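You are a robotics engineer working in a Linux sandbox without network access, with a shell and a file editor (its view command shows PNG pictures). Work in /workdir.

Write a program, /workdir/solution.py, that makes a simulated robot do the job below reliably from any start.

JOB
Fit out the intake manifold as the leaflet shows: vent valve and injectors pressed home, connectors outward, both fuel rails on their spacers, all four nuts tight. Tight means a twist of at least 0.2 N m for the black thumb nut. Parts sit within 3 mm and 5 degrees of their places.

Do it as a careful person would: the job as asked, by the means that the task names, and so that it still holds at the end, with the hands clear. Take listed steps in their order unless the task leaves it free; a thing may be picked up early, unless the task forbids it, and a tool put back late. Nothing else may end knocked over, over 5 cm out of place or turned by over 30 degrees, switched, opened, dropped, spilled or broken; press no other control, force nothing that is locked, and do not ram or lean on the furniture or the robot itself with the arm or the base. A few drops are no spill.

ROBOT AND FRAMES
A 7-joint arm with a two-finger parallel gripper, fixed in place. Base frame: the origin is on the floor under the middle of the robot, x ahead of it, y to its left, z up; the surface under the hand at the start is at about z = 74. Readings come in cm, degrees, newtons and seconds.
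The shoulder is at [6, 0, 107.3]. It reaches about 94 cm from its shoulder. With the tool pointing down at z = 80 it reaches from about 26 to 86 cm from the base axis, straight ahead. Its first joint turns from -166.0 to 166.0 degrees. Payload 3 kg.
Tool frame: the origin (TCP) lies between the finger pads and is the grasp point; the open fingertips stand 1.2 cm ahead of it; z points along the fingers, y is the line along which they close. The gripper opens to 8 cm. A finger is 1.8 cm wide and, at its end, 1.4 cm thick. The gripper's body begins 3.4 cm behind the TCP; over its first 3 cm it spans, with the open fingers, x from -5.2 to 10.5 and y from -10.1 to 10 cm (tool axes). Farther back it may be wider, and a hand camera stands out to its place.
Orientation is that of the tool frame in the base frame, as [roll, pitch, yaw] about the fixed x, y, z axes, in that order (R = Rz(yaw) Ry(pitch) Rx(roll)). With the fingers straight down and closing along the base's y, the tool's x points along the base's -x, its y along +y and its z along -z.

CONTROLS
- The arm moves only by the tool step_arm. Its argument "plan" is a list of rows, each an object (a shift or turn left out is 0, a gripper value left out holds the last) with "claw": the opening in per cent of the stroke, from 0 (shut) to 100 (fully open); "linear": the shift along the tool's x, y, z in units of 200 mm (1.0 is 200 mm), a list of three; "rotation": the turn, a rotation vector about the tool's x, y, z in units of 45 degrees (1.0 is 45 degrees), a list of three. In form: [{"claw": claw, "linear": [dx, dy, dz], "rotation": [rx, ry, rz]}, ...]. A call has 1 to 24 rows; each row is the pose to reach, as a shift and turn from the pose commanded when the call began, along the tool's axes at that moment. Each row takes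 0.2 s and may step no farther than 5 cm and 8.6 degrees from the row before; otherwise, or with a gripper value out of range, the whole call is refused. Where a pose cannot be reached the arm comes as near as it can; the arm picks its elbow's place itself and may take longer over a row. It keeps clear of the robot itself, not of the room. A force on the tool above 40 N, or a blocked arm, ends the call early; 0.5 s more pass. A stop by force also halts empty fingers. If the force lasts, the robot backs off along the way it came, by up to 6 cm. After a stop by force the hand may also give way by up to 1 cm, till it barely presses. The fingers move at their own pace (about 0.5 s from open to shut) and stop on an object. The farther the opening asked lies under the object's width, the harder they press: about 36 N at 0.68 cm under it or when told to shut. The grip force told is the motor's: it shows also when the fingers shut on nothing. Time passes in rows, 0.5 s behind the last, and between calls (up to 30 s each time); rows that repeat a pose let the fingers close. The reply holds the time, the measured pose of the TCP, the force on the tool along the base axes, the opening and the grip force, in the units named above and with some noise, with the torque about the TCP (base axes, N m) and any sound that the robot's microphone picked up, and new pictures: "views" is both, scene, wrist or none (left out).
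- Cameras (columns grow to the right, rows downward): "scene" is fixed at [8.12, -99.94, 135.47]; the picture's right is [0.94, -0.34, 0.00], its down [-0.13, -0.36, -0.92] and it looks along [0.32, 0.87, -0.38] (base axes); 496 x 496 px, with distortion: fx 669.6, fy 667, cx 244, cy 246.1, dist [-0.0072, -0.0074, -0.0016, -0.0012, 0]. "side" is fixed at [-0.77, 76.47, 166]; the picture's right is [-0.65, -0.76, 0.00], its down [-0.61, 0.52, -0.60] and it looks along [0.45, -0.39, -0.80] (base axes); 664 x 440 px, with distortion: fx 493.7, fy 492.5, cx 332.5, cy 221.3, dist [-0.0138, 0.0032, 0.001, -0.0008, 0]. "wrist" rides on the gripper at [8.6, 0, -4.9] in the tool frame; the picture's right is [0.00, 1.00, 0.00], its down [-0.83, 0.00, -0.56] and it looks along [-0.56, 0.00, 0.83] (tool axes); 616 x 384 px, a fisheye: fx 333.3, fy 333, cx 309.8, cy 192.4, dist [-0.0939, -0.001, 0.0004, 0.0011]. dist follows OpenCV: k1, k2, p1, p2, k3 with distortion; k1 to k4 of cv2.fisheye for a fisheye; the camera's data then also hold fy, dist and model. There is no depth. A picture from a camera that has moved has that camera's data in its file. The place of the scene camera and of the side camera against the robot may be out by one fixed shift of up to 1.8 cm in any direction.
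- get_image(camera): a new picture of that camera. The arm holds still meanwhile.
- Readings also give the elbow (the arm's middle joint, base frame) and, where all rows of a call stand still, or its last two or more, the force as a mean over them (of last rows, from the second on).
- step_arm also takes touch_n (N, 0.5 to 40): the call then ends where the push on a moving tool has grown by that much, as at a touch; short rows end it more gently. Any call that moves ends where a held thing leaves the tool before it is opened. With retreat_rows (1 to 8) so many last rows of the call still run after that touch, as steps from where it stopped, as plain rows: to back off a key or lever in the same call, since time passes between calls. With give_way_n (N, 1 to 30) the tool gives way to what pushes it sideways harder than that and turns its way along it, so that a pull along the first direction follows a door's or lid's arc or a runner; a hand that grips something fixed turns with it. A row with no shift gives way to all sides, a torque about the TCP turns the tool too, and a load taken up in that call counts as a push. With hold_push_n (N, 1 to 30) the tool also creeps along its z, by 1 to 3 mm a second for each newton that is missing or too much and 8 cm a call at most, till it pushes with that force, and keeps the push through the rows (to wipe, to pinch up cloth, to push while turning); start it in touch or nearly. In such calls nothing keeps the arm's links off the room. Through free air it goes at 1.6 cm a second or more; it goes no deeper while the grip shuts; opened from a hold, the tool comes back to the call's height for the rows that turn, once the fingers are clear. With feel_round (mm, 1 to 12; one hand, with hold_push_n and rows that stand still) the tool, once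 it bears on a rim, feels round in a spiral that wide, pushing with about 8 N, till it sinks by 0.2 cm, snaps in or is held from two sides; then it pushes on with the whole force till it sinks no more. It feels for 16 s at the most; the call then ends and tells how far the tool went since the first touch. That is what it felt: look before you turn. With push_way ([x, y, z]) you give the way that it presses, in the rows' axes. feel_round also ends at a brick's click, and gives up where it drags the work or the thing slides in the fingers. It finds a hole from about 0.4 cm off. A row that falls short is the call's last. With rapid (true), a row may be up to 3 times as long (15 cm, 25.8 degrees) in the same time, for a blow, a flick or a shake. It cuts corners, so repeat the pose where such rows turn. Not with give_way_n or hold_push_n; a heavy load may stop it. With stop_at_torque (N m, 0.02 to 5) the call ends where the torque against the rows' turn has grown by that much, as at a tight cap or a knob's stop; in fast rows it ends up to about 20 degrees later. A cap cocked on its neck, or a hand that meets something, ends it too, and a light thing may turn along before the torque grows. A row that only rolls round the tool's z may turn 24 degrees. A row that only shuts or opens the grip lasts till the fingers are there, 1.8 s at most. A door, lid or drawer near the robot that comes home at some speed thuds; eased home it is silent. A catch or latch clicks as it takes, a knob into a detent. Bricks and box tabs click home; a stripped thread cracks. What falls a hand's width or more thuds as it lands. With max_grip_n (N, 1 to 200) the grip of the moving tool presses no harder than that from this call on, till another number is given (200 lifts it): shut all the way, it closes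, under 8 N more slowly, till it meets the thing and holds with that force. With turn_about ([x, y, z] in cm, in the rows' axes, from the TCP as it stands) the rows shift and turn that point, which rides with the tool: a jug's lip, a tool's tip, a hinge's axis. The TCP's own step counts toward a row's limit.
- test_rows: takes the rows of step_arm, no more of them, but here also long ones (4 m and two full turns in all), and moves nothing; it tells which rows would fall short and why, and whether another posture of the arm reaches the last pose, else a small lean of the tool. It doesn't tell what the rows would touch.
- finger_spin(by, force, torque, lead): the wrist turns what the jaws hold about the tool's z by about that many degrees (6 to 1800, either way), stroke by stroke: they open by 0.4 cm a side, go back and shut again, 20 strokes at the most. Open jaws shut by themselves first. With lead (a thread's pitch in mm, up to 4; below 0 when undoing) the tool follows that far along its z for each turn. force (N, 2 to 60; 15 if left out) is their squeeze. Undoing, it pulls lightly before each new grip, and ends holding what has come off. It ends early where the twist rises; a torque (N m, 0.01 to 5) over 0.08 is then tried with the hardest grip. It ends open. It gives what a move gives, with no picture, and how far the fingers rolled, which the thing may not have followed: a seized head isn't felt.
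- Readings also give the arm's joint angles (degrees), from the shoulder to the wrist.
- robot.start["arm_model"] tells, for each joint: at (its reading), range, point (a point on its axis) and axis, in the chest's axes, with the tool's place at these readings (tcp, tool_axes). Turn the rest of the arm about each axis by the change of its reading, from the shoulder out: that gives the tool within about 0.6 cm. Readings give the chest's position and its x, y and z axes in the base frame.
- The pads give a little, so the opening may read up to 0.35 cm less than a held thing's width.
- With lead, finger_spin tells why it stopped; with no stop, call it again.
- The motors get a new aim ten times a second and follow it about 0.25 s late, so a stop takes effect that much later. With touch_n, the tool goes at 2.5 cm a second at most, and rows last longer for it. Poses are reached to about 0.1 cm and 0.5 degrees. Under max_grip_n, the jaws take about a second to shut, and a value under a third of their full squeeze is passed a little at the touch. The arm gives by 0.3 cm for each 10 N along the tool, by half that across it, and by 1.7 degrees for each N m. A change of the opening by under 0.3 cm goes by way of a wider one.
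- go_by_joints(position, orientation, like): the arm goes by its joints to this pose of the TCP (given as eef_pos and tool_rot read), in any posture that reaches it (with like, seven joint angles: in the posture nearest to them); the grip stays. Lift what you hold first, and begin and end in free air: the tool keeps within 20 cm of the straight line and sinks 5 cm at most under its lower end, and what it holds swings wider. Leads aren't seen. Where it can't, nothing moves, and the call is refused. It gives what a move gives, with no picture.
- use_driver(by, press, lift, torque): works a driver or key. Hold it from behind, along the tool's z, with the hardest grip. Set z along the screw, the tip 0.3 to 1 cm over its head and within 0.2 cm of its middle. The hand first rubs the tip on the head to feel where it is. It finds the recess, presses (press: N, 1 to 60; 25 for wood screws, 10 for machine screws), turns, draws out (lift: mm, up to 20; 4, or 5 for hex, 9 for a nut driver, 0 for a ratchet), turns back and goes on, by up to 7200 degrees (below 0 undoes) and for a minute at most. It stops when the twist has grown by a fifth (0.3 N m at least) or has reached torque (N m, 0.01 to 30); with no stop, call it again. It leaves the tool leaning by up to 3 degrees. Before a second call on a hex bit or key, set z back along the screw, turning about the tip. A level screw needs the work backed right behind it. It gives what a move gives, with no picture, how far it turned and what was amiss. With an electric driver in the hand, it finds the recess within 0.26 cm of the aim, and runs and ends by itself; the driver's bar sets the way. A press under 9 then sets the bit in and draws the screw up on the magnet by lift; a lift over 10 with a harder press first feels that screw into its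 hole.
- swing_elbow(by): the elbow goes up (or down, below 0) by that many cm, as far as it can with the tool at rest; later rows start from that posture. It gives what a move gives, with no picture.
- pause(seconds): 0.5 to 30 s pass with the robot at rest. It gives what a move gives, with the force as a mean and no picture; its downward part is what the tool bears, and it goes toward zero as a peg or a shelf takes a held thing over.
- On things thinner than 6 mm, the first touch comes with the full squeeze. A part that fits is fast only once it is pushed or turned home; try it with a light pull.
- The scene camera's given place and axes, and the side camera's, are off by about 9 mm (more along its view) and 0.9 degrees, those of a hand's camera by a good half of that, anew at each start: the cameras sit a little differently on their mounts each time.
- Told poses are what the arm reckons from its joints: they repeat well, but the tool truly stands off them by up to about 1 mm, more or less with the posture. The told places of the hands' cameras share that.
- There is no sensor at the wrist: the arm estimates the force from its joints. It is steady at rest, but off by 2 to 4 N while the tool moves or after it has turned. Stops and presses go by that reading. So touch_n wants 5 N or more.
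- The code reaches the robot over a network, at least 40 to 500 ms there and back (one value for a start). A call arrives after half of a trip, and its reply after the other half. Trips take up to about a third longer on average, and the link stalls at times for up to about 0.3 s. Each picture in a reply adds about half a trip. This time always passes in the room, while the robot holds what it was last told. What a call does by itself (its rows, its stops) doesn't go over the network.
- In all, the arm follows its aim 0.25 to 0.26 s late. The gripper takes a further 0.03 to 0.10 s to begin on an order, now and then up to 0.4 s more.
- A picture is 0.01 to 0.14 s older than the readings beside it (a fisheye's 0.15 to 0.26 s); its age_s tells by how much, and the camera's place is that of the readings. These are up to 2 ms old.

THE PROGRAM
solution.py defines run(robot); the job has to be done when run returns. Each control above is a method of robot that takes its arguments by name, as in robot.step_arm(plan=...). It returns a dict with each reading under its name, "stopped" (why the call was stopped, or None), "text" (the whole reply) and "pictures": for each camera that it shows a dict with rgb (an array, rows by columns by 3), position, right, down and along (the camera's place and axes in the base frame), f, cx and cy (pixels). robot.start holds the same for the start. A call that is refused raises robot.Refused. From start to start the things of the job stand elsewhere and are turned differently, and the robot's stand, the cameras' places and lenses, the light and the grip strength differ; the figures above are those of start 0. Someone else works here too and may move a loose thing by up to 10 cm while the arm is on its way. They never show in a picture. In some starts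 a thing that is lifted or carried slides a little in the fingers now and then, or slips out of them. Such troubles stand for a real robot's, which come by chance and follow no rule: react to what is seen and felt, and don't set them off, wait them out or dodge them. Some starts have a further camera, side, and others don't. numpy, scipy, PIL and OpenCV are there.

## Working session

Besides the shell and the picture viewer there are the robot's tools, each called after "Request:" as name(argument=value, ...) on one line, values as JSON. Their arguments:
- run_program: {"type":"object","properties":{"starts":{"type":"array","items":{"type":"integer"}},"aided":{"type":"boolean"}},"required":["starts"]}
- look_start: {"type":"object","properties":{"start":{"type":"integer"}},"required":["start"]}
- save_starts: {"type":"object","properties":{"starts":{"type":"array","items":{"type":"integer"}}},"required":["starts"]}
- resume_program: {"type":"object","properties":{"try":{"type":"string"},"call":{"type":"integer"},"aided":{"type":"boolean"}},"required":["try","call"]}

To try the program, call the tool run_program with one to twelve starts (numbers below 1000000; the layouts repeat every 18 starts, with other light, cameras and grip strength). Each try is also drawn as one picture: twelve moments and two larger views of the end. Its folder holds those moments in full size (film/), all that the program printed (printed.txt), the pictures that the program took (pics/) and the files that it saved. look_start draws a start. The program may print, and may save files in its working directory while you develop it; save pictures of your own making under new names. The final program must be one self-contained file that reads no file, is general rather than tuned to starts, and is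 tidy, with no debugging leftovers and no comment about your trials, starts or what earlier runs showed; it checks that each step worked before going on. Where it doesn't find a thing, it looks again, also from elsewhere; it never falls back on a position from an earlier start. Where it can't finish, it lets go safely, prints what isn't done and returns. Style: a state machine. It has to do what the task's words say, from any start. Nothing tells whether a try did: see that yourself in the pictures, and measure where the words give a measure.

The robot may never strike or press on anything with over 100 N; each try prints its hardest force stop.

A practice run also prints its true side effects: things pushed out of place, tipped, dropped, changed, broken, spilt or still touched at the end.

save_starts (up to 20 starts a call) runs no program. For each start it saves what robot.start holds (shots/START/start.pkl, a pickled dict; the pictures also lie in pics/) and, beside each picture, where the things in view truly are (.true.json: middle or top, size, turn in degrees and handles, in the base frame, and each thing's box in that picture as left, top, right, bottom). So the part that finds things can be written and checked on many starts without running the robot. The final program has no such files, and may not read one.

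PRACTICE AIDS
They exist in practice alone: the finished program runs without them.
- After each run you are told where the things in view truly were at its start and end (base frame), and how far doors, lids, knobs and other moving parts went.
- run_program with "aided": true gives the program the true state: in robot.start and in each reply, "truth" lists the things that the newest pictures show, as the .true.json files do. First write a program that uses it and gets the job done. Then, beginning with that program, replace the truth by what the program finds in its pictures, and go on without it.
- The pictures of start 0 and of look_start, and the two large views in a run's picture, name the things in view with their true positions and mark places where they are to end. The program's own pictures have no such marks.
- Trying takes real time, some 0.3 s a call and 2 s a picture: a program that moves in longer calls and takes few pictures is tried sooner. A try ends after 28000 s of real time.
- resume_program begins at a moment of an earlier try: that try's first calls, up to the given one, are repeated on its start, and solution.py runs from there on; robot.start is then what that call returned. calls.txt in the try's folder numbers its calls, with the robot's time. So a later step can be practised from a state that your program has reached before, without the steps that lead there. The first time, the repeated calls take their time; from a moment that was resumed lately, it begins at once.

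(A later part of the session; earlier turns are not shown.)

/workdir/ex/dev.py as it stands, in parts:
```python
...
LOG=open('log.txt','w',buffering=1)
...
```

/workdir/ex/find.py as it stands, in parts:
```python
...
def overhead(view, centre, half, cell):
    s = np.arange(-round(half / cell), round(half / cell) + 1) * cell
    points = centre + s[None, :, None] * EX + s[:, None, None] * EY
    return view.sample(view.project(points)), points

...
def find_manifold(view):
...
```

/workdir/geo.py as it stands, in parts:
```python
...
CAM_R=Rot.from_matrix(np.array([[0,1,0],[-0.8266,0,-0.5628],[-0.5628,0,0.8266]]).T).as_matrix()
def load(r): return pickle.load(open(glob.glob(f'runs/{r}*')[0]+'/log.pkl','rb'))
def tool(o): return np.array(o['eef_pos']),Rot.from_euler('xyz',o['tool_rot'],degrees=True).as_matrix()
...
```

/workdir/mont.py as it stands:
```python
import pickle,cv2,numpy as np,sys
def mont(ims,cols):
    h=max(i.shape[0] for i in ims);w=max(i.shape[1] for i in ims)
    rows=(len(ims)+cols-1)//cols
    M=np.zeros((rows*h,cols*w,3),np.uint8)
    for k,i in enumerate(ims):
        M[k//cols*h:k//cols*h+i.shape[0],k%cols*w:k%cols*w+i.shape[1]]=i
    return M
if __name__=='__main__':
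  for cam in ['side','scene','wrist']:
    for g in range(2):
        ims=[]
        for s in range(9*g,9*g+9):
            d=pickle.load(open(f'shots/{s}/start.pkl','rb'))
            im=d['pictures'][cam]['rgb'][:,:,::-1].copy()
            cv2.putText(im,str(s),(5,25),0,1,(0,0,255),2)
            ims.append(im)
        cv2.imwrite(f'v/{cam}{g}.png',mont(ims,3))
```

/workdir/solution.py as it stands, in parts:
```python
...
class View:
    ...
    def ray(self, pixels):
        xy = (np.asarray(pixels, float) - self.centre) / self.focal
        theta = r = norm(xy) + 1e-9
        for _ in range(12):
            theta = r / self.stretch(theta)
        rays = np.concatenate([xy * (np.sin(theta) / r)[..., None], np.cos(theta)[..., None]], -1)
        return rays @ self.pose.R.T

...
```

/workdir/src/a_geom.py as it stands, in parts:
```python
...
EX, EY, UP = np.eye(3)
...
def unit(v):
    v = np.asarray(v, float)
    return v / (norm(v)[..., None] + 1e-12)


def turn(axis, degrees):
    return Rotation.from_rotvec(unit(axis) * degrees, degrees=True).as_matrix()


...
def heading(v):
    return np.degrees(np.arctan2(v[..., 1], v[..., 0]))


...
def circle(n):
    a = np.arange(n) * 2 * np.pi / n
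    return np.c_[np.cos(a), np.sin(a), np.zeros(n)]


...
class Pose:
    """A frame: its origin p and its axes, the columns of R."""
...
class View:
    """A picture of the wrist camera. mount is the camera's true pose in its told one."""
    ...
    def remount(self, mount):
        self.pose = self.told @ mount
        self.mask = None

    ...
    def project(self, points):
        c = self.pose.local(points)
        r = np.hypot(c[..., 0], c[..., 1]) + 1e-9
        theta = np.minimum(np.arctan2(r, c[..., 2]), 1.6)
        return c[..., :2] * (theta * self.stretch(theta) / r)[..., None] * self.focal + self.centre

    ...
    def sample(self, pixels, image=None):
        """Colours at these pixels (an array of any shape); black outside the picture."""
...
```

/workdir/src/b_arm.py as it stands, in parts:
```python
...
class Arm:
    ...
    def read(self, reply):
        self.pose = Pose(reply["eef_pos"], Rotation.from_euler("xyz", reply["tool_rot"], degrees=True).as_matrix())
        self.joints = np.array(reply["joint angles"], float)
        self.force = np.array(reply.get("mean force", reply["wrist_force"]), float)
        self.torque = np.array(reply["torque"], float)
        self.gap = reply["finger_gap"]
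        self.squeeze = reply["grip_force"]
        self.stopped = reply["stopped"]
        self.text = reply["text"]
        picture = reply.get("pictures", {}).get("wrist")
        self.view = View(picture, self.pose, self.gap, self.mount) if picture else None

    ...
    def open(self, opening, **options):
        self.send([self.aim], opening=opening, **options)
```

Request:
run_program(starts=[1,3,4,5,6,7,8,9,10,11,12,14], aided=true)

```text
start 1: the program ran to its end; ended at 41 s after 14 calls; force stops 0; side effects: none; picture: runs/006_start1/film.png
truly, at the start (base frame, cm): rail spacer middle [64.3, 4.5, 75.5], turned 89.0 degrees; rail spacer middle [68.8, 24.7, 74.8], turned -127.0 degrees; rail spacer middle [70.3, 18.3, 75.5], turned 167.0 degrees; rail spacer middle [49.8, 6.7, 75.5], turned -60.0 degrees; fuel rail middle [39.1, 70.0, 75.2], turned -45.0 degrees; fuel rail middle [74.1, 35.0, 75.2], turned -45.0 degrees; fuel injector middle [18.2, 39.1, 74.9], turned 15.0 degrees; fuel injector middle [32.0, 61.5, 76.9], turned 32.0 degrees; fuel injector middle [4.1, 71.6, 74.9], turned 2.0 degrees; fuel injector middle [21.1, 76.8, 74.9], turned 7.0 degrees; fuel injector middle [13.1, 67.4, 74.9], turned 131.0 degrees; fuel injector middle [28.7, 72.4, 74.9], turned 134.0 degrees; fuel injector middle [8.8, 46.8, 74.9], turned -53.0 degrees; fuel injector middle [41.4, 78.9, 74.9], turned -91.0 degrees; black thumb nut middle [26.3, 28.6, 74.8], turned -56.0 degrees; black thumb nut middle [42.8, 10.5, 74.8], turned -11.0 degrees
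truly, at the end (base frame, cm): rail spacer middle [64.3, 4.5, 75.5], turned 89.0 degrees; rail spacer middle [68.8, 24.7, 74.8], turned -127.0 degrees; rail spacer middle [70.3, 18.3, 75.5], turned 167.0 degrees; rail spacer middle [49.8, 6.7, 75.5], turned -60.0 degrees; fuel rail middle [39.1, 70.0, 75.2], turned -45.0 degrees; fuel rail middle [74.1, 35.0, 75.2], turned -45.0 degrees; fuel injector middle [18.2, 39.1, 74.9], turned 15.0 degrees; fuel injector middle [32.0, 61.5, 76.9], turned 32.0 degrees; fuel injector middle [4.1, 71.6, 74.9], turned 2.0 degrees; fuel injector middle [21.1, 76.8, 74.9], turned 7.0 degrees; fuel injector middle [13.1, 67.4, 74.9], turned 131.0 degrees; fuel injector middle [28.7, 72.4, 74.9], turned 134.0 degrees; fuel injector middle [8.8, 46.8, 74.9], turned -53.0 degrees; fuel injector middle [41.4, 78.9, 74.9], turned -91.0 degrees; black thumb nut middle [26.3, 28.6, 74.8], turned -56.0 degrees; black thumb nut middle [42.8, 10.5, 74.8], turned -11.0 degrees

start 3: the program ran to its end; ended at 44 s after 14 calls; force stops 0; side effects: none; picture: runs/006_start3/film.png
truly, at the start (base frame, cm): rail spacer middle [3.1, -43.0, 75.5], turned 143.0 degrees; rail spacer middle [-11.7, -65.0, 75.5], turned 65.0 degrees; rail spacer middle [2.4, -81.5, 75.5], turned 135.0 degrees; rail spacer middle [-10.1, -55.9, 75.5], turned 87.0 degrees; fuel rail middle [55.8, -46.2, 75.2], turned -135.0 degrees; fuel rail middle [24.4, -78.0, 75.2], turned -136.0 degrees; fuel injector middle [39.8, -7.6, 74.9], turned 77.0 degrees; fuel injector middle [56.3, -15.0, 74.9], turned 150.0 degrees; fuel injector middle [42.7, -49.7, 74.9], turned -49.0 degrees; fuel injector middle [59.2, -22.9, 74.9], turned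 120.0 degrees; fuel injector middle [46.0, -12.4, 74.9], turned 13.0 degrees; fuel injector middle [52.2, -39.4, 74.9], turned 154.0 degrees; fuel injector middle [68.4, -45.3, 74.9], turned -29.0 degrees; fuel injector middle [58.9, -34.4, 74.9], turned -172.0 degrees; black thumb nut middle [18.6, -74.3, 74.8], turned 100.0 degrees; black thumb nut middle [27.1, -67.4, 74.8], turned -56.0 degrees
truly, at the end (base frame, cm): rail spacer middle [3.1, -43.0, 75.5], turned 143.0 degrees; rail spacer middle [-11.7, -65.0, 75.5], turned 65.0 degrees; rail spacer middle [2.4, -81.5, 75.5], turned 135.0 degrees; rail spacer middle [-10.1, -55.9, 75.5], turned 87.0 degrees; fuel rail middle [55.8, -46.2, 75.2], turned -135.0 degrees; fuel rail middle [24.4, -78.0, 75.2], turned -136.0 degrees; fuel injector middle [39.8, -7.6, 74.9], turned 77.0 degrees; fuel injector middle [56.3, -15.0, 74.9], turned 150.0 degrees; fuel injector middle [42.7, -49.7, 74.9], turned -49.0 degrees; fuel injector middle [59.2, -22.9, 74.9], turned 120.0 degrees; fuel injector middle [46.0, -12.4, 74.9], turned 13.0 degrees; fuel injector middle [52.2, -39.4, 74.9], turned 154.0 degrees; fuel injector middle [68.4, -45.3, 74.9], turned -29.0 degrees; fuel injector middle [58.9, -34.4, 74.9], turned -172.0 degrees; black thumb nut middle [18.6, -74.3, 74.8], turned 100.0 degrees; black thumb nut middle [27.1, -67.4, 74.8], turned -56.0 degrees

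start 4: the program ran to its end; ended at 46 s after 14 calls; force stops 0; side effects: none; picture: runs/006_start4/film.png
truly, at the start (base frame, cm): rail spacer middle [53.7, 5.0, 75.5], turned -109.0 degrees; rail spacer middle [69.4, 8.9, 76.3], turned 165.0 degrees; rail spacer middle [38.8, 14.3, 75.5], turned -3.0 degrees; rail spacer middle [73.4, 28.3, 75.5], turned 92.0 degrees; fuel rail middle [41.5, 60.2, 75.2], turned 132.0 degrees; fuel rail middle [80.0, 29.9, 75.2], turned -44.0 degrees; fuel injector middle [32.6, 25.0, 74.9], turned 57.0 degrees; fuel injector middle [14.7, 60.1, 74.9], turned 29.0 degrees; fuel injector middle [25.4, 44.0, 74.9], turned 96.0 degrees; fuel injector middle [22.1, 31.2, 74.9], turned 41.0 degrees; fuel injector middle [36.7, 57.6, 74.9], turned -177.0 degrees; fuel injector middle [54.4, 58.5, 74.9], turned -53.0 degrees; fuel injector middle [15.2, 40.1, 74.9], turned -20.0 degrees; fuel injector middle [42.5, 73.9, 74.9], turned 100.0 degrees; black thumb nut middle [76.4, 24.0, 74.8], turned 143.0 degrees; black thumb nut middle [43.8, 10.3, 74.8], turned 60.0 degrees
truly, at the end (base frame, cm): rail spacer middle [53.7, 5.0, 75.5], turned -109.0 degrees; rail spacer middle [69.4, 8.9, 76.3], turned 165.0 degrees; rail spacer middle [38.8, 14.3, 75.5], turned -3.0 degrees; rail spacer middle [73.4, 28.3, 75.5], turned 92.0 degrees; fuel rail middle [41.5, 60.2, 75.2], turned 132.0 degrees; fuel rail middle [80.0, 29.9, 75.2], turned -44.0 degrees; fuel injector middle [32.6, 25.0, 74.9], turned 57.0 degrees; fuel injector middle [14.7, 60.1, 74.9], turned 29.0 degrees; fuel injector middle [25.4, 44.0, 74.9], turned 96.0 degrees; fuel injector middle [22.1, 31.2, 74.9], turned 41.0 degrees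; fuel injector middle [36.7, 57.6, 74.9], turned -177.0 degrees; fuel injector middle [54.4, 58.5, 74.9], turned -53.0 degrees; fuel injector middle [15.2, 40.1, 74.9], turned -20.0 degrees; fuel injector middle [42.5, 73.9, 74.9], turned 100.0 degrees; black thumb nut middle [76.4, 24.0, 74.8], turned 143.0 degrees; black thumb nut middle [43.8, 10.3, 74.8], turned 60.0 degrees

start 5: the program ran to its end; ended at 39 s after 14 calls; force stops 0; side effects: none; picture: runs/006_start5/film.png
truly, at the start (base frame, cm): rail spacer middle [62.7, -7.1, 75.5], turned 149.0 degrees; rail spacer middle [48.8, 4.7, 75.5], turned -146.0 degrees; rail spacer middle [70.9, -7.0, 75.5], turned -72.0 degrees; rail spacer middle [66.5, 10.8, 74.8], turned -134.0 degrees; fuel rail middle [43.1, 68.3, 75.2], turned -44.0 degrees; fuel rail middle [76.4, 28.9, 75.2], turned -45.0 degrees; fuel injector middle [35.7, 22.7, 74.9], turned -146.0 degrees; fuel injector middle [18.3, 57.1, 74.9], turned -30.0 degrees; fuel injector middle [16.3, 54.5, 74.9], turned -131.0 degrees; fuel injector middle [37.6, 57.8, 74.9], turned 32.0 degrees; fuel injector middle [30.9, 65.4, 74.9], turned 142.0 degrees; fuel injector middle [18.2, 36.6, 74.9], turned 37.0 degrees; fuel injector middle [42.8, 55.8, 74.9], turned 62.0 degrees; fuel injector middle [10.5, 48.4, 74.9], turned -75.0 degrees; black thumb nut middle [74.8, 6.8, 75.6], turned -163.0 degrees; black thumb nut middle [39.8, 14.8, 74.8], turned 24.0 degrees
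truly, at the end (base frame, cm): rail spacer middle [62.7, -7.1, 75.5], turned 149.0 degrees; rail spacer middle [48.8, 4.7, 75.5], turned -146.0 degrees; rail spacer middle [70.9, -7.0, 75.5], turned -72.0 degrees; rail spacer middle [66.5, 10.8, 74.8], turned -134.0 degrees; fuel rail middle [43.1, 68.3, 75.2], turned -44.0 degrees; fuel rail middle [76.4, 28.9, 75.2], turned -45.0 degrees; fuel injector middle [35.7, 22.7, 74.9], turned -146.0 degrees; fuel injector middle [18.3, 57.1, 74.9], turned -30.0 degrees; fuel injector middle [16.3, 54.5, 74.9], turned -131.0 degrees; fuel injector middle [37.6, 57.8, 74.9], turned 32.0 degrees; fuel injector middle [30.9, 65.4, 74.9], turned 142.0 degrees; fuel injector middle [18.2, 36.6, 74.9], turned 37.0 degrees; fuel injector middle [42.8, 55.8, 74.9], turned 62.0 degrees; fuel injector middle [10.5, 48.4, 74.9], turned -75.0 degrees; black thumb nut middle [74.8, 6.8, 75.6], turned -163.0 degrees; black thumb nut middle [39.8, 14.8, 74.8], turned 24.0 degrees

start 6: the program ran to its end; ended at 38 s after 13 calls; force stops 0; side effects: none; picture: runs/006_start6/film.png
truly, at the start (base frame, cm): rail spacer middle [55.5, 5.9, 75.5], turned 46.0 degrees; rail spacer middle [55.2, -21.3, 75.5], turned -106.0 degrees; rail spacer middle [55.1, 10.7, 75.5], turned -74.0 degrees; rail spacer middle [42.7, -10.7, 76.3], turned 109.0 degrees; fuel rail middle [63.3, 36.9, 75.2], turned -91.0 degrees; fuel rail middle [60.9, -7.9, 75.2], turned -89.0 degrees; fuel injector middle [26.2, 27.3, 74.9], turned -174.0 degrees; fuel injector middle [24.2, 47.7, 74.9], turned 65.0 degrees; fuel injector middle [20.4, 28.6, 74.9], turned 67.0 degrees; fuel injector middle [32.8, 36.8, 75.5], turned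 -106.0 degrees; fuel injector middle [46.5, 57.4, 74.9], turned -143.0 degrees; fuel injector middle [57.1, 19.5, 74.9], turned 162.0 degrees; fuel injector middle [54.9, 56.3, 74.9], turned -73.0 degrees; fuel injector middle [48.6, 40.1, 76.8], turned -174.0 degrees; black thumb nut middle [23.2, -6.3, 74.8], turned -52.0 degrees; black thumb nut middle [22.0, -16.8, 74.8], turned -64.0 degrees
truly, at the end (base frame, cm): rail spacer middle [55.5, 5.9, 75.5], turned 46.0 degrees; rail spacer middle [55.2, -21.3, 75.5], turned -106.0 degrees; rail spacer middle [55.1, 10.7, 75.5], turned -74.0 degrees; rail spacer middle [42.7, -10.7, 76.3], turned 109.0 degrees; fuel rail middle [63.3, 36.9, 75.2], turned -91.0 degrees; fuel rail middle [60.9, -7.9, 75.2], turned -89.0 degrees; fuel injector middle [26.2, 27.3, 74.9], turned -174.0 degrees; fuel injector middle [24.2, 47.7, 74.9], turned 65.0 degrees; fuel injector middle [20.4, 28.6, 74.9], turned 67.0 degrees; fuel injector middle [32.8, 36.8, 75.5], turned -106.0 degrees; fuel injector middle [46.5, 57.4, 74.9], turned -143.0 degrees; fuel injector middle [57.1, 19.5, 74.9], turned 162.0 degrees; fuel injector middle [54.9, 56.3, 74.9], turned -73.0 degrees; fuel injector middle [48.6, 40.1, 76.8], turned -174.0 degrees; black thumb nut middle [23.2, -6.3, 74.8], turned -52.0 degrees; black thumb nut middle [22.0, -16.8, 74.8], turned -64.0 degrees

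start 7: the program ran to its end; ended at 46 s after 15 calls; force stops 0; side effects: none; picture: runs/006_start7/film.png
truly, at the start (base frame, cm): rail spacer middle [76.5, 45.4, 75.5], turned 50.0 degrees; rail spacer middle [57.8, 30.5, 76.3], turned 118.0 degrees; rail spacer middle [49.0, 61.5, 75.5], turned -169.0 degrees; rail spacer middle [53.0, 5.9, 75.5], turned -142.0 degrees; fuel rail middle [29.2, 77.2, 75.2], turned -56.0 degrees; fuel rail middle [65.6, 40.9, 75.2], turned -45.0 degrees; fuel injector middle [-5.0, 68.7, 74.9], turned -32.0 degrees; fuel injector middle [6.4, 74.9, 74.9], turned 137.0 degrees; fuel injector middle [9.9, 47.1, 74.9], turned -179.0 degrees; fuel injector middle [12.1, 43.8, 74.9], turned 157.0 degrees; fuel injector middle [18.0, 36.4, 74.9], turned -21.0 degrees; fuel injector middle [0.5, 52.4, 74.9], turned 134.0 degrees; fuel injector middle [22.1, 76.8, 75.7], turned -46.0 degrees; fuel injector middle [22.7, 66.8, 75.5], turned -20.0 degrees; black thumb nut middle [61.5, 24.8, 75.6], turned 149.0 degrees; black thumb nut middle [47.0, 6.1, 74.8], turned -176.0 degrees
truly, at the end (base frame, cm): rail spacer middle [76.5, 45.4, 75.5], turned 50.0 degrees; rail spacer middle [57.8, 30.5, 76.3], turned 118.0 degrees; rail spacer middle [49.0, 61.5, 75.5], turned -169.0 degrees; rail spacer middle [53.0, 5.9, 75.5], turned -142.0 degrees; fuel rail middle [29.2, 77.2, 75.2], turned -56.0 degrees; fuel rail middle [65.6, 40.9, 75.2], turned -45.0 degrees; fuel injector middle [-5.0, 68.7, 74.9], turned -32.0 degrees; fuel injector middle [6.4, 74.9, 74.9], turned 137.0 degrees; fuel injector middle [9.9, 47.1, 74.9], turned -179.0 degrees; fuel injector middle [12.1, 43.8, 74.9], turned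 157.0 degrees; fuel injector middle [18.0, 36.4, 74.9], turned -21.0 degrees; fuel injector middle [0.5, 52.4, 74.9], turned 134.0 degrees; fuel injector middle [22.1, 76.8, 75.7], turned -46.0 degrees; black thumb nut middle [61.5, 24.8, 75.6], turned 149.0 degrees; black thumb nut middle [47.0, 6.1, 74.8], turned -176.0 degrees; black thumb nut middle [32.7, 23.4, 74.8], turned 180.0 degrees

start 8: the program ran to its end; ended at 42 s after 14 calls; force stops 0; side effects: none; picture: runs/006_start8/film.png
truly, at the start (base frame, cm): rail spacer middle [87.6, -2.6, 75.5], turned 100.0 degrees; rail spacer middle [81.6, 9.4, 75.5], turned 96.0 degrees; rail spacer middle [63.7, 27.9, 75.5], turned -18.0 degrees; rail spacer middle [78.7, 14.2, 75.5], turned 152.0 degrees; fuel rail middle [53.8, 48.2, 75.2], turned -45.0 degrees; fuel rail middle [84.6, 15.6, 75.2], turned -44.0 degrees; fuel injector middle [26.8, 47.4, 74.9], turned -142.0 degrees; fuel injector middle [39.2, 52.9, 74.9], turned -175.0 degrees; fuel injector middle [19.8, 42.6, 74.9], turned 143.0 degrees; fuel injector middle [35.3, 15.8, 74.9], turned 74.0 degrees; fuel injector middle [18.5, 29.3, 74.9], turned 87.0 degrees; fuel injector middle [54.9, 38.0, 74.9], turned -170.0 degrees; fuel injector middle [45.5, 43.7, 74.9], turned -34.0 degrees; fuel injector middle [26.5, 56.8, 74.9], turned 30.0 degrees; black thumb nut middle [41.6, 8.1, 74.8], turned 118.0 degrees; black thumb nut middle [65.8, -5.6, 75.6], turned 153.0 degrees
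truly, at the end (base frame, cm): rail spacer middle [87.6, -2.6, 75.5], turned 100.0 degrees; rail spacer middle [81.6, 9.4, 75.5], turned 96.0 degrees; rail spacer middle [63.7, 27.9, 75.5], turned -18.0 degrees; rail spacer middle [78.7, 14.2, 75.5], turned 152.0 degrees; fuel rail middle [53.8, 48.2, 75.2], turned -45.0 degrees; fuel rail middle [84.6, 15.6, 75.2], turned -44.0 degrees; fuel injector middle [26.8, 47.4, 74.9], turned -142.0 degrees; fuel injector middle [39.2, 52.9, 74.9], turned -175.0 degrees; fuel injector middle [19.8, 42.6, 74.9], turned 143.0 degrees; fuel injector middle [35.3, 15.8, 74.9], turned 74.0 degrees; fuel injector middle [18.5, 29.3, 74.9], turned 87.0 degrees; fuel injector middle [54.9, 38.0, 74.9], turned -170.0 degrees; fuel injector middle [45.5, 43.7, 74.9], turned -34.0 degrees; fuel injector middle [26.5, 56.8, 74.9], turned 30.0 degrees; black thumb nut middle [41.6, 8.1, 74.8], turned 118.0 degrees; black thumb nut middle [65.8, -5.6, 75.6], turned 153.0 degrees

start 9: the program ran to its end; ended at 40 s after 14 calls; force stops 0; side effects: none; picture: runs/006_start9/film.png
truly, at the start (base frame, cm): rail spacer middle [59.3, 39.4, 75.5], turned 82.0 degrees; rail spacer middle [65.0, 17.6, 76.3], turned 135.0 degrees; rail spacer middle [84.6, 31.4, 75.5], turned 155.0 degrees; rail spacer middle [85.3, 12.2, 75.5], turned 131.0 degrees; fuel rail middle [46.3, 62.9, 75.2], turned -45.0 degrees; fuel rail middle [78.4, 30.1, 75.2], turned -45.0 degrees; fuel injector middle [13.7, 41.8, 74.9], turned 66.0 degrees; fuel injector middle [23.1, 31.2, 74.9], turned 176.0 degrees; fuel injector middle [37.7, 61.7, 74.9], turned -114.0 degrees; fuel injector middle [16.6, 36.1, 74.9], turned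 21.0 degrees; fuel injector middle [12.4, 57.4, 74.9], turned 117.0 degrees; fuel injector middle [20.6, 65.5, 74.9], turned 153.0 degrees; fuel injector middle [47.8, 52.9, 74.9], turned 51.0 degrees; fuel injector middle [46.1, 73.9, 74.9], turned 42.0 degrees; black thumb nut middle [39.6, 14.0, 74.8], turned 116.0 degrees; black thumb nut middle [47.1, 8.4, 74.8], turned -178.0 degrees
truly, at the end (base frame, cm): rail spacer middle [59.3, 39.4, 75.5], turned 82.0 degrees; rail spacer middle [65.0, 17.6, 76.3], turned 135.0 degrees; rail spacer middle [84.6, 31.4, 75.5], turned 155.0 degrees; rail spacer middle [85.3, 12.2, 75.5], turned 131.0 degrees; fuel rail middle [46.3, 62.9, 75.2], turned -45.0 degrees; fuel rail middle [78.4, 30.1, 75.2], turned -45.0 degrees; fuel injector middle [13.7, 41.8, 74.9], turned 66.0 degrees; fuel injector middle [23.1, 31.2, 74.9], turned 176.0 degrees; fuel injector middle [37.7, 61.7, 74.9], turned -114.0 degrees; fuel injector middle [16.6, 36.1, 74.9], turned 21.0 degrees; fuel injector middle [12.4, 57.4, 74.9], turned 117.0 degrees; fuel injector middle [20.6, 65.5, 74.9], turned 153.0 degrees; fuel injector middle [47.8, 52.9, 74.9], turned 51.0 degrees; fuel injector middle [46.1, 73.9, 74.9], turned 42.0 degrees; black thumb nut middle [39.6, 14.0, 74.8], turned 116.0 degrees; black thumb nut middle [47.1, 8.4, 74.8], turned -178.0 degrees

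start 10: the program ran to its end; ended at 37 s after 14 calls; force stops 0; side effects: none; picture: runs/006_start10/film.png
truly, at the start (base frame, cm): rail spacer middle [38.8, -29.1, 75.5], turned -103.0 degrees; rail spacer middle [45.3, -53.8, 76.3], turned -66.0 degrees; rail spacer middle [58.9, -42.4, 75.5], turned -53.0 degrees; rail spacer middle [56.0, -71.7, 75.5], turned 167.0 degrees; fuel rail middle [75.5, 9.4, 75.2], turned -94.0 degrees; fuel rail middle [76.3, -49.2, 75.2], turned -90.0 degrees; fuel injector middle [48.2, 23.9, 74.9], turned 100.0 degrees; fuel injector middle [58.2, 21.5, 74.9], turned 51.0 degrees; fuel injector middle [65.9, 3.3, 74.9], turned 131.0 degrees; fuel injector middle [40.8, 15.0, 74.9], turned 169.0 degrees; fuel injector middle [40.6, 0.7, 74.9], turned 163.0 degrees; fuel injector middle [89.2, 7.3, 74.9], turned -20.0 degrees; fuel injector middle [69.7, 23.1, 74.9], turned 84.0 degrees; fuel injector middle [37.8, 5.6, 74.9], turned -5.0 degrees; black thumb nut middle [66.1, -60.1, 74.8], turned 91.0 degrees; black thumb nut middle [68.3, -47.1, 74.8], turned 52.0 degrees
truly, at the end (base frame, cm): rail spacer middle [38.8, -29.1, 75.5], turned -103.0 degrees; rail spacer middle [45.3, -53.8, 76.3], turned -66.0 degrees; rail spacer middle [58.9, -42.4, 75.5], turned -53.0 degrees; rail spacer middle [56.0, -71.7, 75.5], turned 167.0 degrees; fuel rail middle [75.5, 9.4, 75.2], turned -94.0 degrees; fuel rail middle [76.3, -49.2, 75.2], turned -90.0 degrees; fuel injector middle [48.2, 23.9, 74.9], turned 100.0 degrees; fuel injector middle [58.2, 21.5, 74.9], turned 51.0 degrees; fuel injector middle [65.9, 3.3, 74.9], turned 131.0 degrees; fuel injector middle [40.8, 15.0, 74.9], turned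 169.0 degrees; fuel injector middle [40.6, 0.7, 74.9], turned 163.0 degrees; fuel injector middle [89.2, 7.3, 74.9], turned -20.0 degrees; fuel injector middle [69.7, 23.1, 74.9], turned 84.0 degrees; fuel injector middle [37.8, 5.6, 74.9], turned -5.0 degrees; black thumb nut middle [66.1, -60.1, 74.8], turned 91.0 degrees; black thumb nut middle [68.3, -47.1, 74.8], turned 52.0 degrees

start 11: the program ran to its end; ended at 45 s after 15 calls; force stops 0; side effects: none; picture: runs/006_start11/film.png
truly, at the start (base frame, cm): rail spacer middle [39.6, -36.1, 75.5], turned -109.0 degrees; rail spacer middle [36.7, -13.1, 75.5], turned 47.0 degrees; rail spacer middle [19.3, -25.8, 75.5], turned 23.0 degrees; rail spacer middle [29.8, -38.0, 76.3], turned -115.0 degrees; fuel rail middle [86.5, -16.2, 75.2], turned 48.0 degrees; fuel rail middle [48.1, -51.8, 75.2], turned -134.0 degrees; fuel injector middle [84.3, 16.0, 74.9], turned -77.0 degrees; fuel injector middle [61.9, 15.8, 74.9], turned 13.0 degrees; fuel injector middle [88.5, 6.9, 74.9], turned -67.0 degrees; fuel injector middle [65.5, -0.3, 77.3], turned -69.0 degrees; fuel injector middle [59.6, 8.3, 75.5], turned 162.0 degrees; fuel injector middle [49.6, -1.0, 74.9], turned 175.0 degrees; fuel injector middle [81.2, -8.2, 74.9], turned -52.0 degrees; fuel injector middle [76.6, 21.5, 74.9], turned 39.0 degrees; black thumb nut middle [29.8, -58.2, 74.8], turned 67.0 degrees; black thumb nut middle [10.1, -44.0, 74.8], turned -132.0 degrees
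truly, at the end (base frame, cm): rail spacer middle [39.6, -36.1, 75.5], turned -109.0 degrees; rail spacer middle [36.7, -13.1, 75.5], turned 47.0 degrees; rail spacer middle [19.3, -25.8, 75.5], turned 23.0 degrees; rail spacer middle [29.8, -38.0, 76.3], turned -115.0 degrees; fuel rail middle [86.5, -16.2, 75.2], turned 48.0 degrees; fuel rail middle [48.1, -51.8, 75.2], turned -134.0 degrees; fuel injector middle [84.3, 16.0, 74.9], turned -77.0 degrees; fuel injector middle [61.9, 15.8, 74.9], turned 13.0 degrees; fuel injector middle [88.5, 6.9, 74.9], turned -67.0 degrees; fuel injector middle [65.5, -0.3, 77.3], turned -69.0 degrees; fuel injector middle [59.6, 8.3, 75.5], turned 162.0 degrees; fuel injector middle [49.6, -1.0, 74.9], turned 175.0 degrees; fuel injector middle [81.2, -8.2, 74.9], turned -52.0 degrees; fuel injector middle [76.6, 21.5, 74.9], turned 39.0 degrees; black thumb nut middle [29.8, -58.2, 74.8], turned 67.0 degrees; black thumb nut middle [10.1, -44.0, 74.8], turned -132.0 degrees

start 12: the program ran to its end; ended at 43 s after 13 calls; force stops 0; side effects: none; picture: runs/006_start12/film.png
truly, at the start (base frame, cm): rail spacer middle [62.0, 14.7, 76.3], turned -139.0 degrees; rail spacer middle [65.9, -3.7, 75.5], turned 137.0 degrees; rail spacer middle [67.0, 13.8, 76.3], turned 132.0 degrees; rail spacer middle [59.0, 6.0, 76.3], turned 45.0 degrees; fuel rail middle [40.8, 62.9, 75.2], turned -47.0 degrees; fuel rail middle [77.4, 21.5, 75.2], turned 138.0 degrees; fuel injector middle [15.0, 30.2, 74.9], turned 140.0 degrees; fuel injector middle [31.5, 61.4, 74.9], turned 56.0 degrees; fuel injector middle [22.5, 32.3, 76.9], turned 129.0 degrees; fuel injector middle [3.6, 43.7, 74.9],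 turned 167.0 degrees; fuel injector middle [14.7, 60.2, 74.9], turned -130.0 degrees; fuel injector middle [6.9, 61.7, 74.9], turned 117.0 degrees; fuel injector middle [13.8, 37.2, 74.9], turned -106.0 degrees; fuel injector middle [42.6, 53.8, 75.4], turned 100.0 degrees; black thumb nut middle [61.6, -5.1, 74.8], turned 38.0 degrees; black thumb nut middle [52.7, -5.3, 74.8], turned 125.0 degrees
truly, at the end (base frame, cm): rail spacer middle [62.0, 14.7, 76.3], turned -139.0 degrees; rail spacer middle [65.9, -3.7, 75.5], turned 137.0 degrees; rail spacer middle [67.0, 13.8, 76.3], turned 132.0 degrees; rail spacer middle [59.0, 6.0, 76.3], turned 45.0 degrees; fuel rail middle [40.8, 62.9, 75.2], turned -47.0 degrees; fuel rail middle [77.4, 21.5, 75.2], turned 138.0 degrees; fuel injector middle [15.0, 30.2, 74.9], turned 140.0 degrees; fuel injector middle [31.5, 61.4, 74.9], turned 56.0 degrees; fuel injector middle [22.5, 32.3, 76.9], turned 129.0 degrees; fuel injector middle [3.6, 43.7, 74.9], turned 167.0 degrees; fuel injector middle [14.7, 60.2, 74.9], turned -130.0 degrees; fuel injector middle [6.9, 61.7, 74.9], turned 117.0 degrees; fuel injector middle [13.8, 37.2, 74.9], turned -106.0 degrees; fuel injector middle [42.6, 53.8, 75.4], turned 100.0 degrees; black thumb nut middle [61.6, -5.1, 74.8], turned 38.0 degrees; black thumb nut middle [52.7, -5.3, 74.8], turned 125.0 degrees

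start 14: the program ran to its end; ended at 41 s after 14 calls; force stops 0; side effects: none; picture: runs/006_start14/film.png
truly, at the start (base frame, cm): rail spacer middle [73.0, 22.4, 75.5], turned -172.0 degrees; rail spacer middle [53.5, -3.6, 75.5], turned -98.0 degrees; rail spacer middle [65.2, 4.2, 75.5], turned 68.0 degrees; rail spacer middle [67.3, 8.0, 75.5], turned -139.0 degrees; fuel rail middle [47.9, 55.3, 75.2], turned -49.0 degrees; fuel rail middle [83.8, 19.9, 75.2], turned -47.0 degrees; fuel injector middle [31.6, 17.3, 74.9], turned 160.0 degrees; fuel injector middle [10.3, 34.0, 74.9], turned -167.0 degrees; fuel injector middle [14.2, 49.0, 74.9], turned -111.0 degrees; fuel injector middle [17.8, 30.0, 74.9], turned 62.0 degrees; fuel injector middle [35.8, 42.7, 76.8], turned 173.0 degrees; fuel injector middle [27.8, 57.6, 74.9], turned 128.0 degrees; fuel injector middle [24.6, 25.9, 74.9], turned 141.0 degrees; fuel injector middle [39.6, 50.3, 74.9], turned 32.0 degrees; black thumb nut middle [84.6, 9.8, 74.8], turned 167.0 degrees; black thumb nut middle [76.3, 18.0, 74.8], turned 50.0 degrees
truly, at the end (base frame, cm): rail spacer middle [73.0, 22.4, 75.5], turned -172.0 degrees; rail spacer middle [53.5, -3.6, 75.5], turned -98.0 degrees; rail spacer middle [65.2, 4.2, 75.5], turned 68.0 degrees; rail spacer middle [67.3, 8.0, 75.5], turned -139.0 degrees; fuel rail middle [47.9, 55.3, 75.2], turned -49.0 degrees; fuel rail middle [83.8, 19.9, 75.2], turned -47.0 degrees; fuel injector middle [31.6, 17.3, 74.9], turned 160.0 degrees; fuel injector middle [10.3, 34.0, 74.9], turned -167.0 degrees; fuel injector middle [14.2, 49.0, 74.9], turned -111.0 degrees; fuel injector middle [17.8, 30.0, 74.9], turned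 62.0 degrees; fuel injector middle [35.8, 42.7, 76.8], turned 173.0 degrees; fuel injector middle [27.8, 57.6, 74.9], turned 128.0 degrees; fuel injector middle [24.6, 25.9, 74.9], turned 141.0 degrees; fuel injector middle [39.6, 50.3, 74.9], turned 32.0 degrees; black thumb nut middle [84.6, 9.8, 74.8], turned 167.0 degrees; black thumb nut middle [76.3, 18.0, 74.8], turned 50.0 degrees
```

```bash
cd /workdir; for d in runs/00[6-9]*; do echo $d $(stat -c %y $d/solution.py | cut -c12-19) $(stat -c %y $d/log.txt| cut -c12-19) $(grep -h -e manifold -e FLIP $d/log.txt | tail -1); done
```

```text
runs/006_start1 21:46:07 21:47:25 manifold 7.7 [40.3 38.4 74.6] [0.41 0.03]
runs/006_start10 21:47:23 21:48:37 manifold 7.9 [ 55.6 -20.2 74.3] [0.08 0.47]
runs/006_start11 21:46:03 21:47:24 manifold 7.9 [ 52.7 -18.5 75.1] [0.06 0.45]
runs/006_start12 21:47:15 21:48:29 manifold 7.9 [40.5 31.5 74.7] [0.02 0.42]
runs/006_start14 21:47:21 21:48:37 manifold 7.8 [50.5 21.1 73.9] [0.08 0.47]
runs/006_start3 21:46:42 21:48:10 manifold 7.9 [ 24.8 -46.9 72.7] [0.06 0.53]
runs/006_start4 21:46:40 21:48:02 manifold 7.9 [47.6 31.3 74.2] [0.52 0.05]
runs/006_start5 21:46:36 21:48:01 manifold 7.9 [51.2 27.4 72.1] [0.02 0.39]
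runs/006_start6 21:46:32 21:47:52 manifold 7.9 [41. 14. 73.] [0.41 0.04]
runs/006_start7 21:46:06 21:47:30 manifold 7.9 [33.2 45.2 73.7] [-0.03 0.45]
runs/006_start8 21:46:03 21:47:24 manifold 7.9 [54.1 17.7 72.9] [0.43 0.06]
runs/006_start9 21:47:13 21:48:26 manifold 7.9 [47.7 31.3 73.2] [0.49 0.03]
```

```bash
cd /workdir; cat > dv.py <<'E'
"""dev helpers: load logs as Views using the src modules"""
import sys,glob,pickle,types,os,cv2,numpy as np
from mont import mont
np.set_printoptions(precision=2,suppress=True,linewidth=170)
S=types.ModuleType('S'); sys.modules['S']=S; S.LOG=sys.stdout
for f in sorted(glob.glob('/workdir/src/*.py')): exec(compile(open(f).read(),f,'exec'),S.__dict__)
globals().update({k:v for k,v in S.__dict__.items() if not k.startswith('__')})
def load(r):
    f=open(glob.glob(f'/workdir/runs/{r}')[0]+'/log.pkl','rb'); L=[]
    while True:
        try: L.append(pickle.load(f))
        except Exception: return L
def toolpose(o): return Pose(o['eef_pos'],Rotation.from_euler('xyz',o['tool_rot'],degrees=True).as_matrix())
def views(r,mount=None):
    out=[]
    for o in (load(r) if isinstance(r,str) else r):
        if 'wrist' in o.get('pictures',{}):
            v=View(o['pictures']['wrist'],toolpose(o),o['finger_gap'],mount or Pose()); v.tag=o['tag']; v.o=o; v.n=o.get('n'); out.append(v)
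    return out
def bgr(a,gam=1): return np.ascontiguousarray((255*(np.clip(a,0,255)/255.)**gam).astype(np.uint8)[...,::-1])
def save(im,n='a'): cv2.imwrite(f'/workdir/v/{n}.png',im)
def plane(v,c,w,h,res,ex,ey,grid=0,gam=0.7):
    u=(np.arange(int(w/res)+1)*res-w/2); t=(np.arange(int(h/res)+1)*res-h/2)
    im=bgr(v.sample(v.project(np.array(c)+u[None,:,None]*np.array(ex)+t[:,None,None]*np.array(ey))),gam)
    if grid:
        for a in np.arange(-int(w/2/grid),int(w/2/grid)+1)*grid:
            for b in np.arange(-int(h/2/grid),int(h/2/grid)+1)*grid:
                cv2.circle(im,(int(round((a+w/2)/res)),int(round((b+h/2)/res))),2 if a==0 or b==0 else 1,(255,0,255),-1)
    return im
def label(im,t): cv2.putText(im,str(t),(3,14),0,.5,(0,0,255),1); return im
SUR={int(d.split('start')[1]):os.path.basename(d) for d in glob.glob('/workdir/runs/00[56]_start*')}
SUR=dict(sorted(SUR.items()))
E
cat > g5.py <<'E'
from dv import *
exec(open('ex/find.py').read(),S.__dict__); S.LOG=open('/dev/null','w')
def ring(v,X,ro=1.2,win=1.4):
    res=0.07; rgb,pts=S.overhead(v,X,win+1.3,res); g=rgb.mean(2)
    u=np.arange(-17,18)*res; r=np.hypot(u[:,None],u[None]); T=((r>0.62)*1.).astype(np.float32); M=((r<0.5)|((r>0.85)&(r<1.12))).astype(np.float32)
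    c=cv2.matchTemplate(g,T,cv2.TM_CCOEFF_NORMED,mask=M); c[~np.isfinite(c)]=0
    j,i=np.unravel_index(c.argmax(),c.shape); sc=c[j,i]; C=pts[j+17,i+17].copy(); d=circle(48)
    for it in range(3):
        rr=ro+np.arange(-16,17)*0.02
        I=cv2.GaussianBlur(v.sample(v.project(C+d[:,None]*rr[None,:,None])).mean(2),(9,1),2)
        D=-(I[:,2:]-I[:,:-2]); k=D[:,1:-1].argmax(1)+1; n=np.arange(48)
        y0,y1,y2=D[n,k-1],D[n,k],D[n,k+1]; ok=(y1>=y0)&(y1>=y2)&(y1>3)
        e=rr[1:-1][k]+0.02*np.clip(0.5*(y0-y2)/(y0-2*y1+y2-1e-9),-1,1)-ro
        w=ok*np.minimum(y1,12)/12; A=np.c_[d[:,:2],np.ones(48)]; x=np.zeros(3)
        for s in (0.15,0.08,0.04,0.03,0.03):
            ww=w/(1+((e-A@x)/s)**2); x=np.linalg.solve(A.T@(A*ww[:,None])+np.diag([1e-3,1e-3,3]),A.T@(ww*e))
        C[:2]+=x[:2]
    return C,sc,ww.sum()/48,x[2]
def P6(x): return Pose(x[:3],Rotation.from_rotvec(x[3:6],degrees=True).as_matrix())
def geom(g): return np.array([[u*g[0],v*g[1],6.5] for v in(-1,1) for u in(-1.5,-.5,.5,1.5)]+[[g[2],0,g[3]]])
g=np.array([11.1,10.2,6,10.5]); D={}
for s,r in SUR.items():
    V=[v for v in views(r) if v.tag not in('shut',)]; M=S.find_manifold([v for v in V if v.tag=='scan2'][0])
    x=np.r_[np.zeros(6),M.p,heading(M.R[:,0])]
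    for rep in range(3):
        P=Pose(x[6:9],turn(UP,x[9]))(geom(g)); obs=[]
        for v in V:
            v.remount(P6(x)); o=[]
            for k,X in enumerate(P):
                u=v.project(X)
                if not(15<u[0]<600 and 15<u[1]<300) or unit(v.pose.p-X)[2]<0.6: continue
                C,sc,q,dr=ring(v,X,win=2 if rep==0 else .5)
                if sc>0.8 and q>0.4: o.append((k,v.project(C)))
            if o: obs.append((v,[a for a,b in o],np.array([b for a,b in o])))
        def res(x,obs=obs,g=g,e=np.zeros(3)):
            P=Pose(x[6:9],turn(UP,x[9]))(geom(g)); m=P6(x); out=[]
            for v,k,u in obs: v.remount(m); out.append((v.project(P[k])-v.centre)*(1+e[2])+v.centre+e[:2]-u)
            return np.concatenate(out).ravel()
        r=least_squares(res,x,loss='soft_l1',f_scale=0.4); x=r.x
    for v in V: v.rgb=None; v.o=None
    D[s]=(x,res)
    print(s,len(r.fun)//2,x,np.sqrt(np.mean(r.fun**2)).round(2),np.median(abs(r.fun)).round(2))
def outer(p):
    out=[]
    for s,(x,res) in D.items():
        r=least_squares(lambda y:res(y,g=p[:4],e=np.r_[0,0,p[4]]),x,loss='soft_l1',f_scale=0.4); out.append(r.fun); X[s]=r.x
    return np.concatenate(out)
X={}
r=least_squares(outer,np.r_[g,0.001],diff_step=1e-3,loss='soft_l1',f_scale=0.4,max_nfev=5); print(r.x.tolist())
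pickle.dump({s:d[0] for s,d in D.items()},open('cals.pkl','wb'))
E
time python3 g5.py
```

```text
0 38 [  0.54   0.37  -0.14  -0.09  -0.37   0.09  50.96  24.12  73.75 -89.88] 0.55 0.22
1 12 [  0.21  -0.02   1.2    0.15   0.19   0.06  40.18  38.88  73.55 -45.03] 0.39 0.2
2 36 [  0.1   -0.16  -0.22  -0.57  -0.19   0.13  57.93  28.18  73.83 -45.06] 0.56 0.28
3 41 [  -0.52    0.15   -1.02   -0.58    0.19    0.01   24.68  -47.42   73.73 -135.16] 0.46 0.25
4 31 [  0.13   0.04   0.5   -0.05   0.45  -0.31  47.44  31.85  73.78 -45.  ] 0.59 0.25
5 29 [  0.7   -0.02  -1.53  -0.64   0.17   0.34  50.92  28.26  73.59 -45.08] 0.62 0.29
6 14 [  0.08  -0.21  -0.52  -0.16   0.04  -0.35  40.97  14.01  73.57 -90.05] 0.58 0.27
7 39 [ -0.08   0.17   0.02  -0.55   0.49  -0.22  33.29  45.88  73.68 -44.97] 0.58 0.27
8 39 [ -0.08   0.2   -0.75  -0.19  -0.14  -0.83  54.41  17.65  73.61 -45.01] 0.45 0.24
9 39 [  0.05  -0.    -0.53  -0.14   0.55   0.5   47.41  31.73  73.64 -45.05] 0.47 0.26
10 28 [ -0.4    0.39   0.45  -0.14  -0.33  -0.1   56.02 -21.01  73.82 -90.02] 0.52 0.28
11 34 [  -0.38    0.01    1.45   -0.38   -0.05    0.16   53.06  -19.13   73.74 -135.06] 0.54 0.25
12 33 [  0.03  -0.06   0.88   0.     0.56   0.38  40.39  31.95  73.72 -44.99] 0.66 0.25
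14 30 [ -0.08  -0.36   0.41  -0.77  -0.09  -0.21  50.9   21.16  73.56 -45.08] 0.46 0.22
[11.185828317323258, 10.219572004326444, 5.993464343635736, 10.524199185738803, 0.0010084607751876444]
real	0m17.229s
user	0m17.132s
sys	0m0.316s
```

```bash
cd /workdir; cat >> dv.py <<'E'
def P6(x): return Pose(x[:3],Rotation.from_rotvec(x[3:6],degrees=True).as_matrix())
def survey(s):
    x=pickle.load(open('/workdir/cals.pkl','rb'))[s]
    return views(SUR[s],P6(x)),Pose(x[6:9],turn(UP,x[9]))
E
sed -i 's/g=np.array(\[11.1,10.2,6,10.5\])/g=np.array([11.176,10.2,6,10.5])/; s/^r=least_squares(outer/#&/' g5.py; python3 g5.py | cut -c1-100 | awk '{print $1,$2,$(NF-3)}' | tr '\n' ';'
cat > g6.py <<'E'
from dv import *
ims=[]
for s in (1,6,10):
    V,M=survey(s)
    for v in V:
        if v.tag in('scan2','cal1','cal3'): ims.append(label(bgr(v.rgb),f'{s} {v.tag}'))
save(mont(ims,3))
E
python3 g6.py
```

```text
0 36 73.76;1 10 73.73;2 36 73.81;3 43 73.81;4 33 73.8;5 28 73.75;6 15 -90.;7 39 73.71;8 40 73.66;9 38 73.73;10 27 -90.;11 33 73.79;12 33 73.88;14 25 73.63;
```

View /workdir/v/a.png

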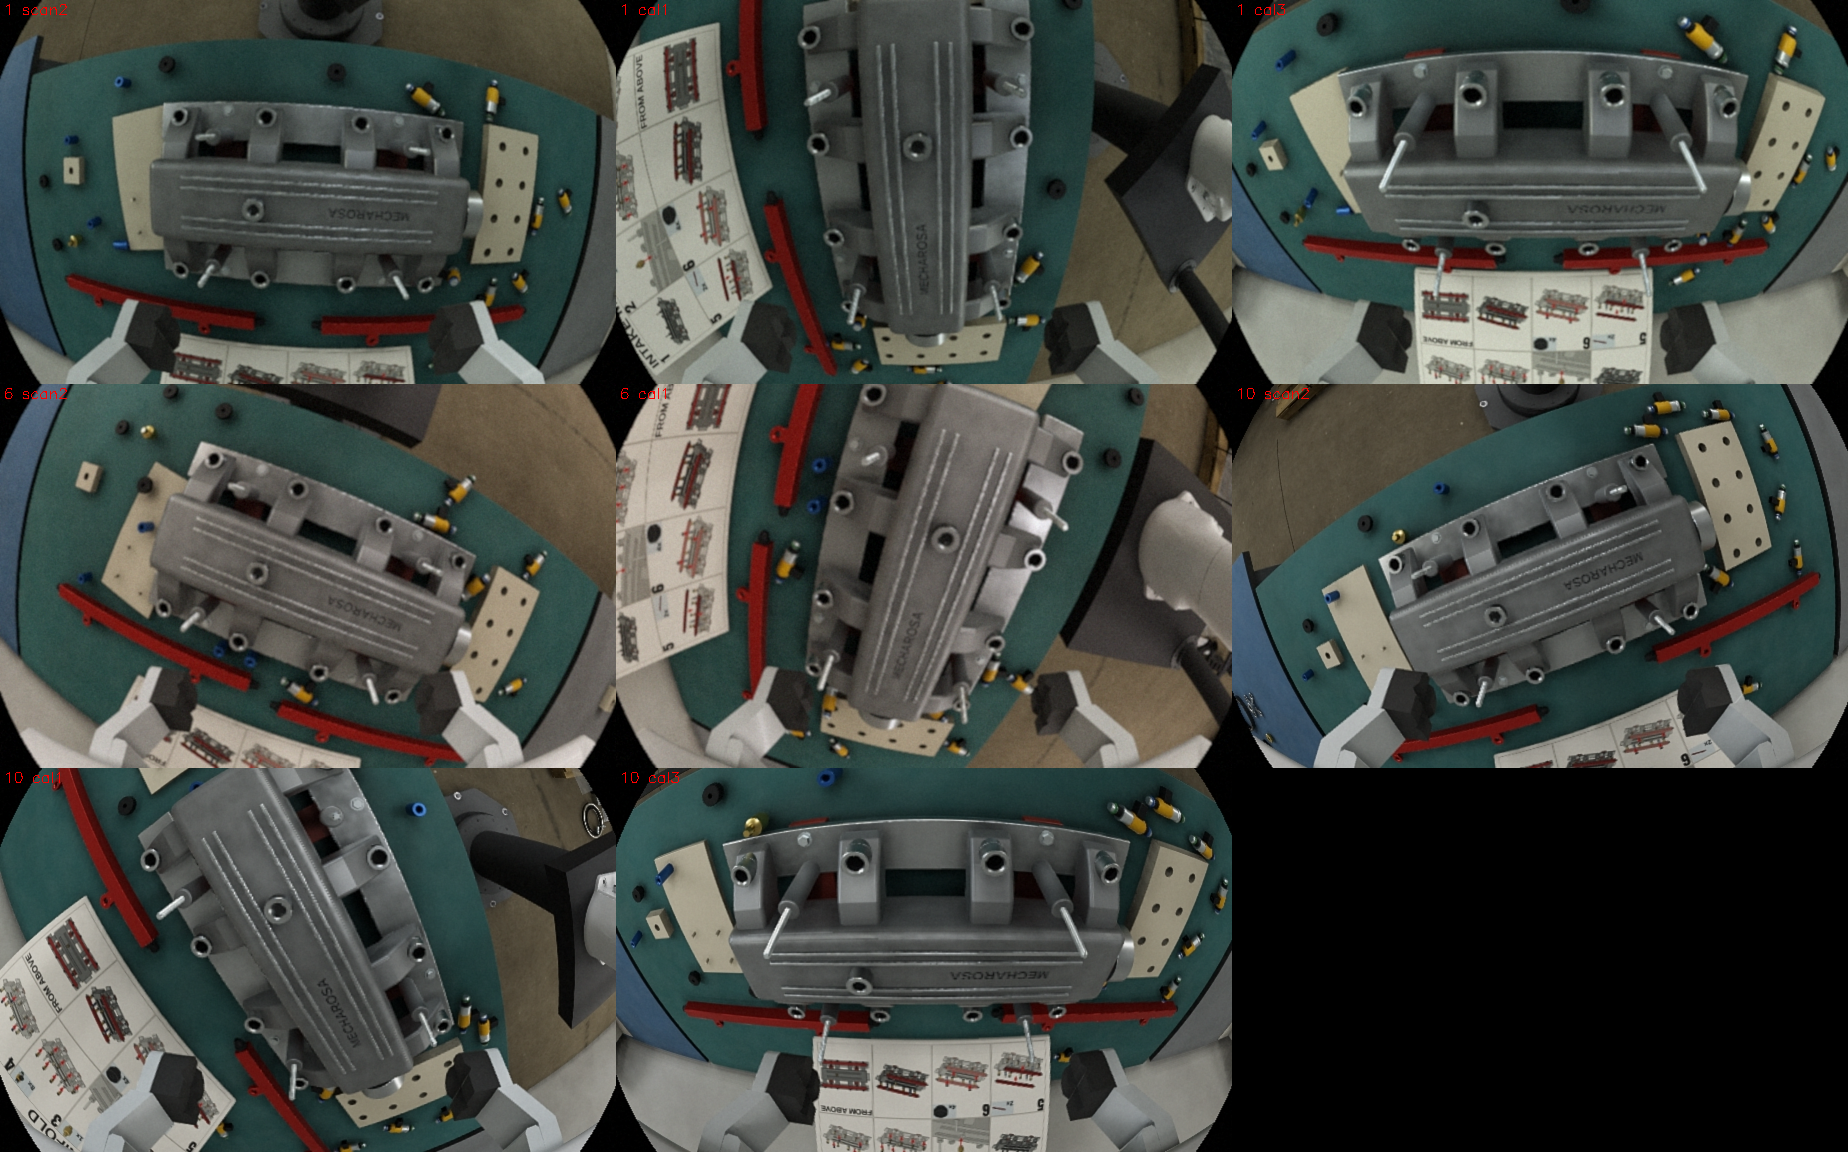

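```bash
cd /workdir
cat > g7.py <<'E'
from dv import *
V,M=survey(0); A=[];b=[]
for v in V:
    u=v.project([79.5,-3,76.3]).round().astype(int)
    if 20<u[0]<596 and 20<u[1]<270:
        c=v.rgb[u[1]-20:u[1]+20,u[0]-20:u[0]+20]; m=(c[...,0]>1.3*c[...,2]+5)&(c[...,1]>1.3*c[...,2]+5)
        if m.sum()>30:
            yy,xx=np.nonzero(m); r=v.ray(u+[xx.mean()-20,yy.mean()-20]); P=np.eye(3)-np.outer(r,r); A.append(P); b.append(P@v.pose.p)
print(len(A),np.linalg.solve(sum(A),sum(b)),M.p)
E
python3 g7.py
```

```text
4 [79.86 -3.08 76.53] [50.95 24.13 73.76]
```

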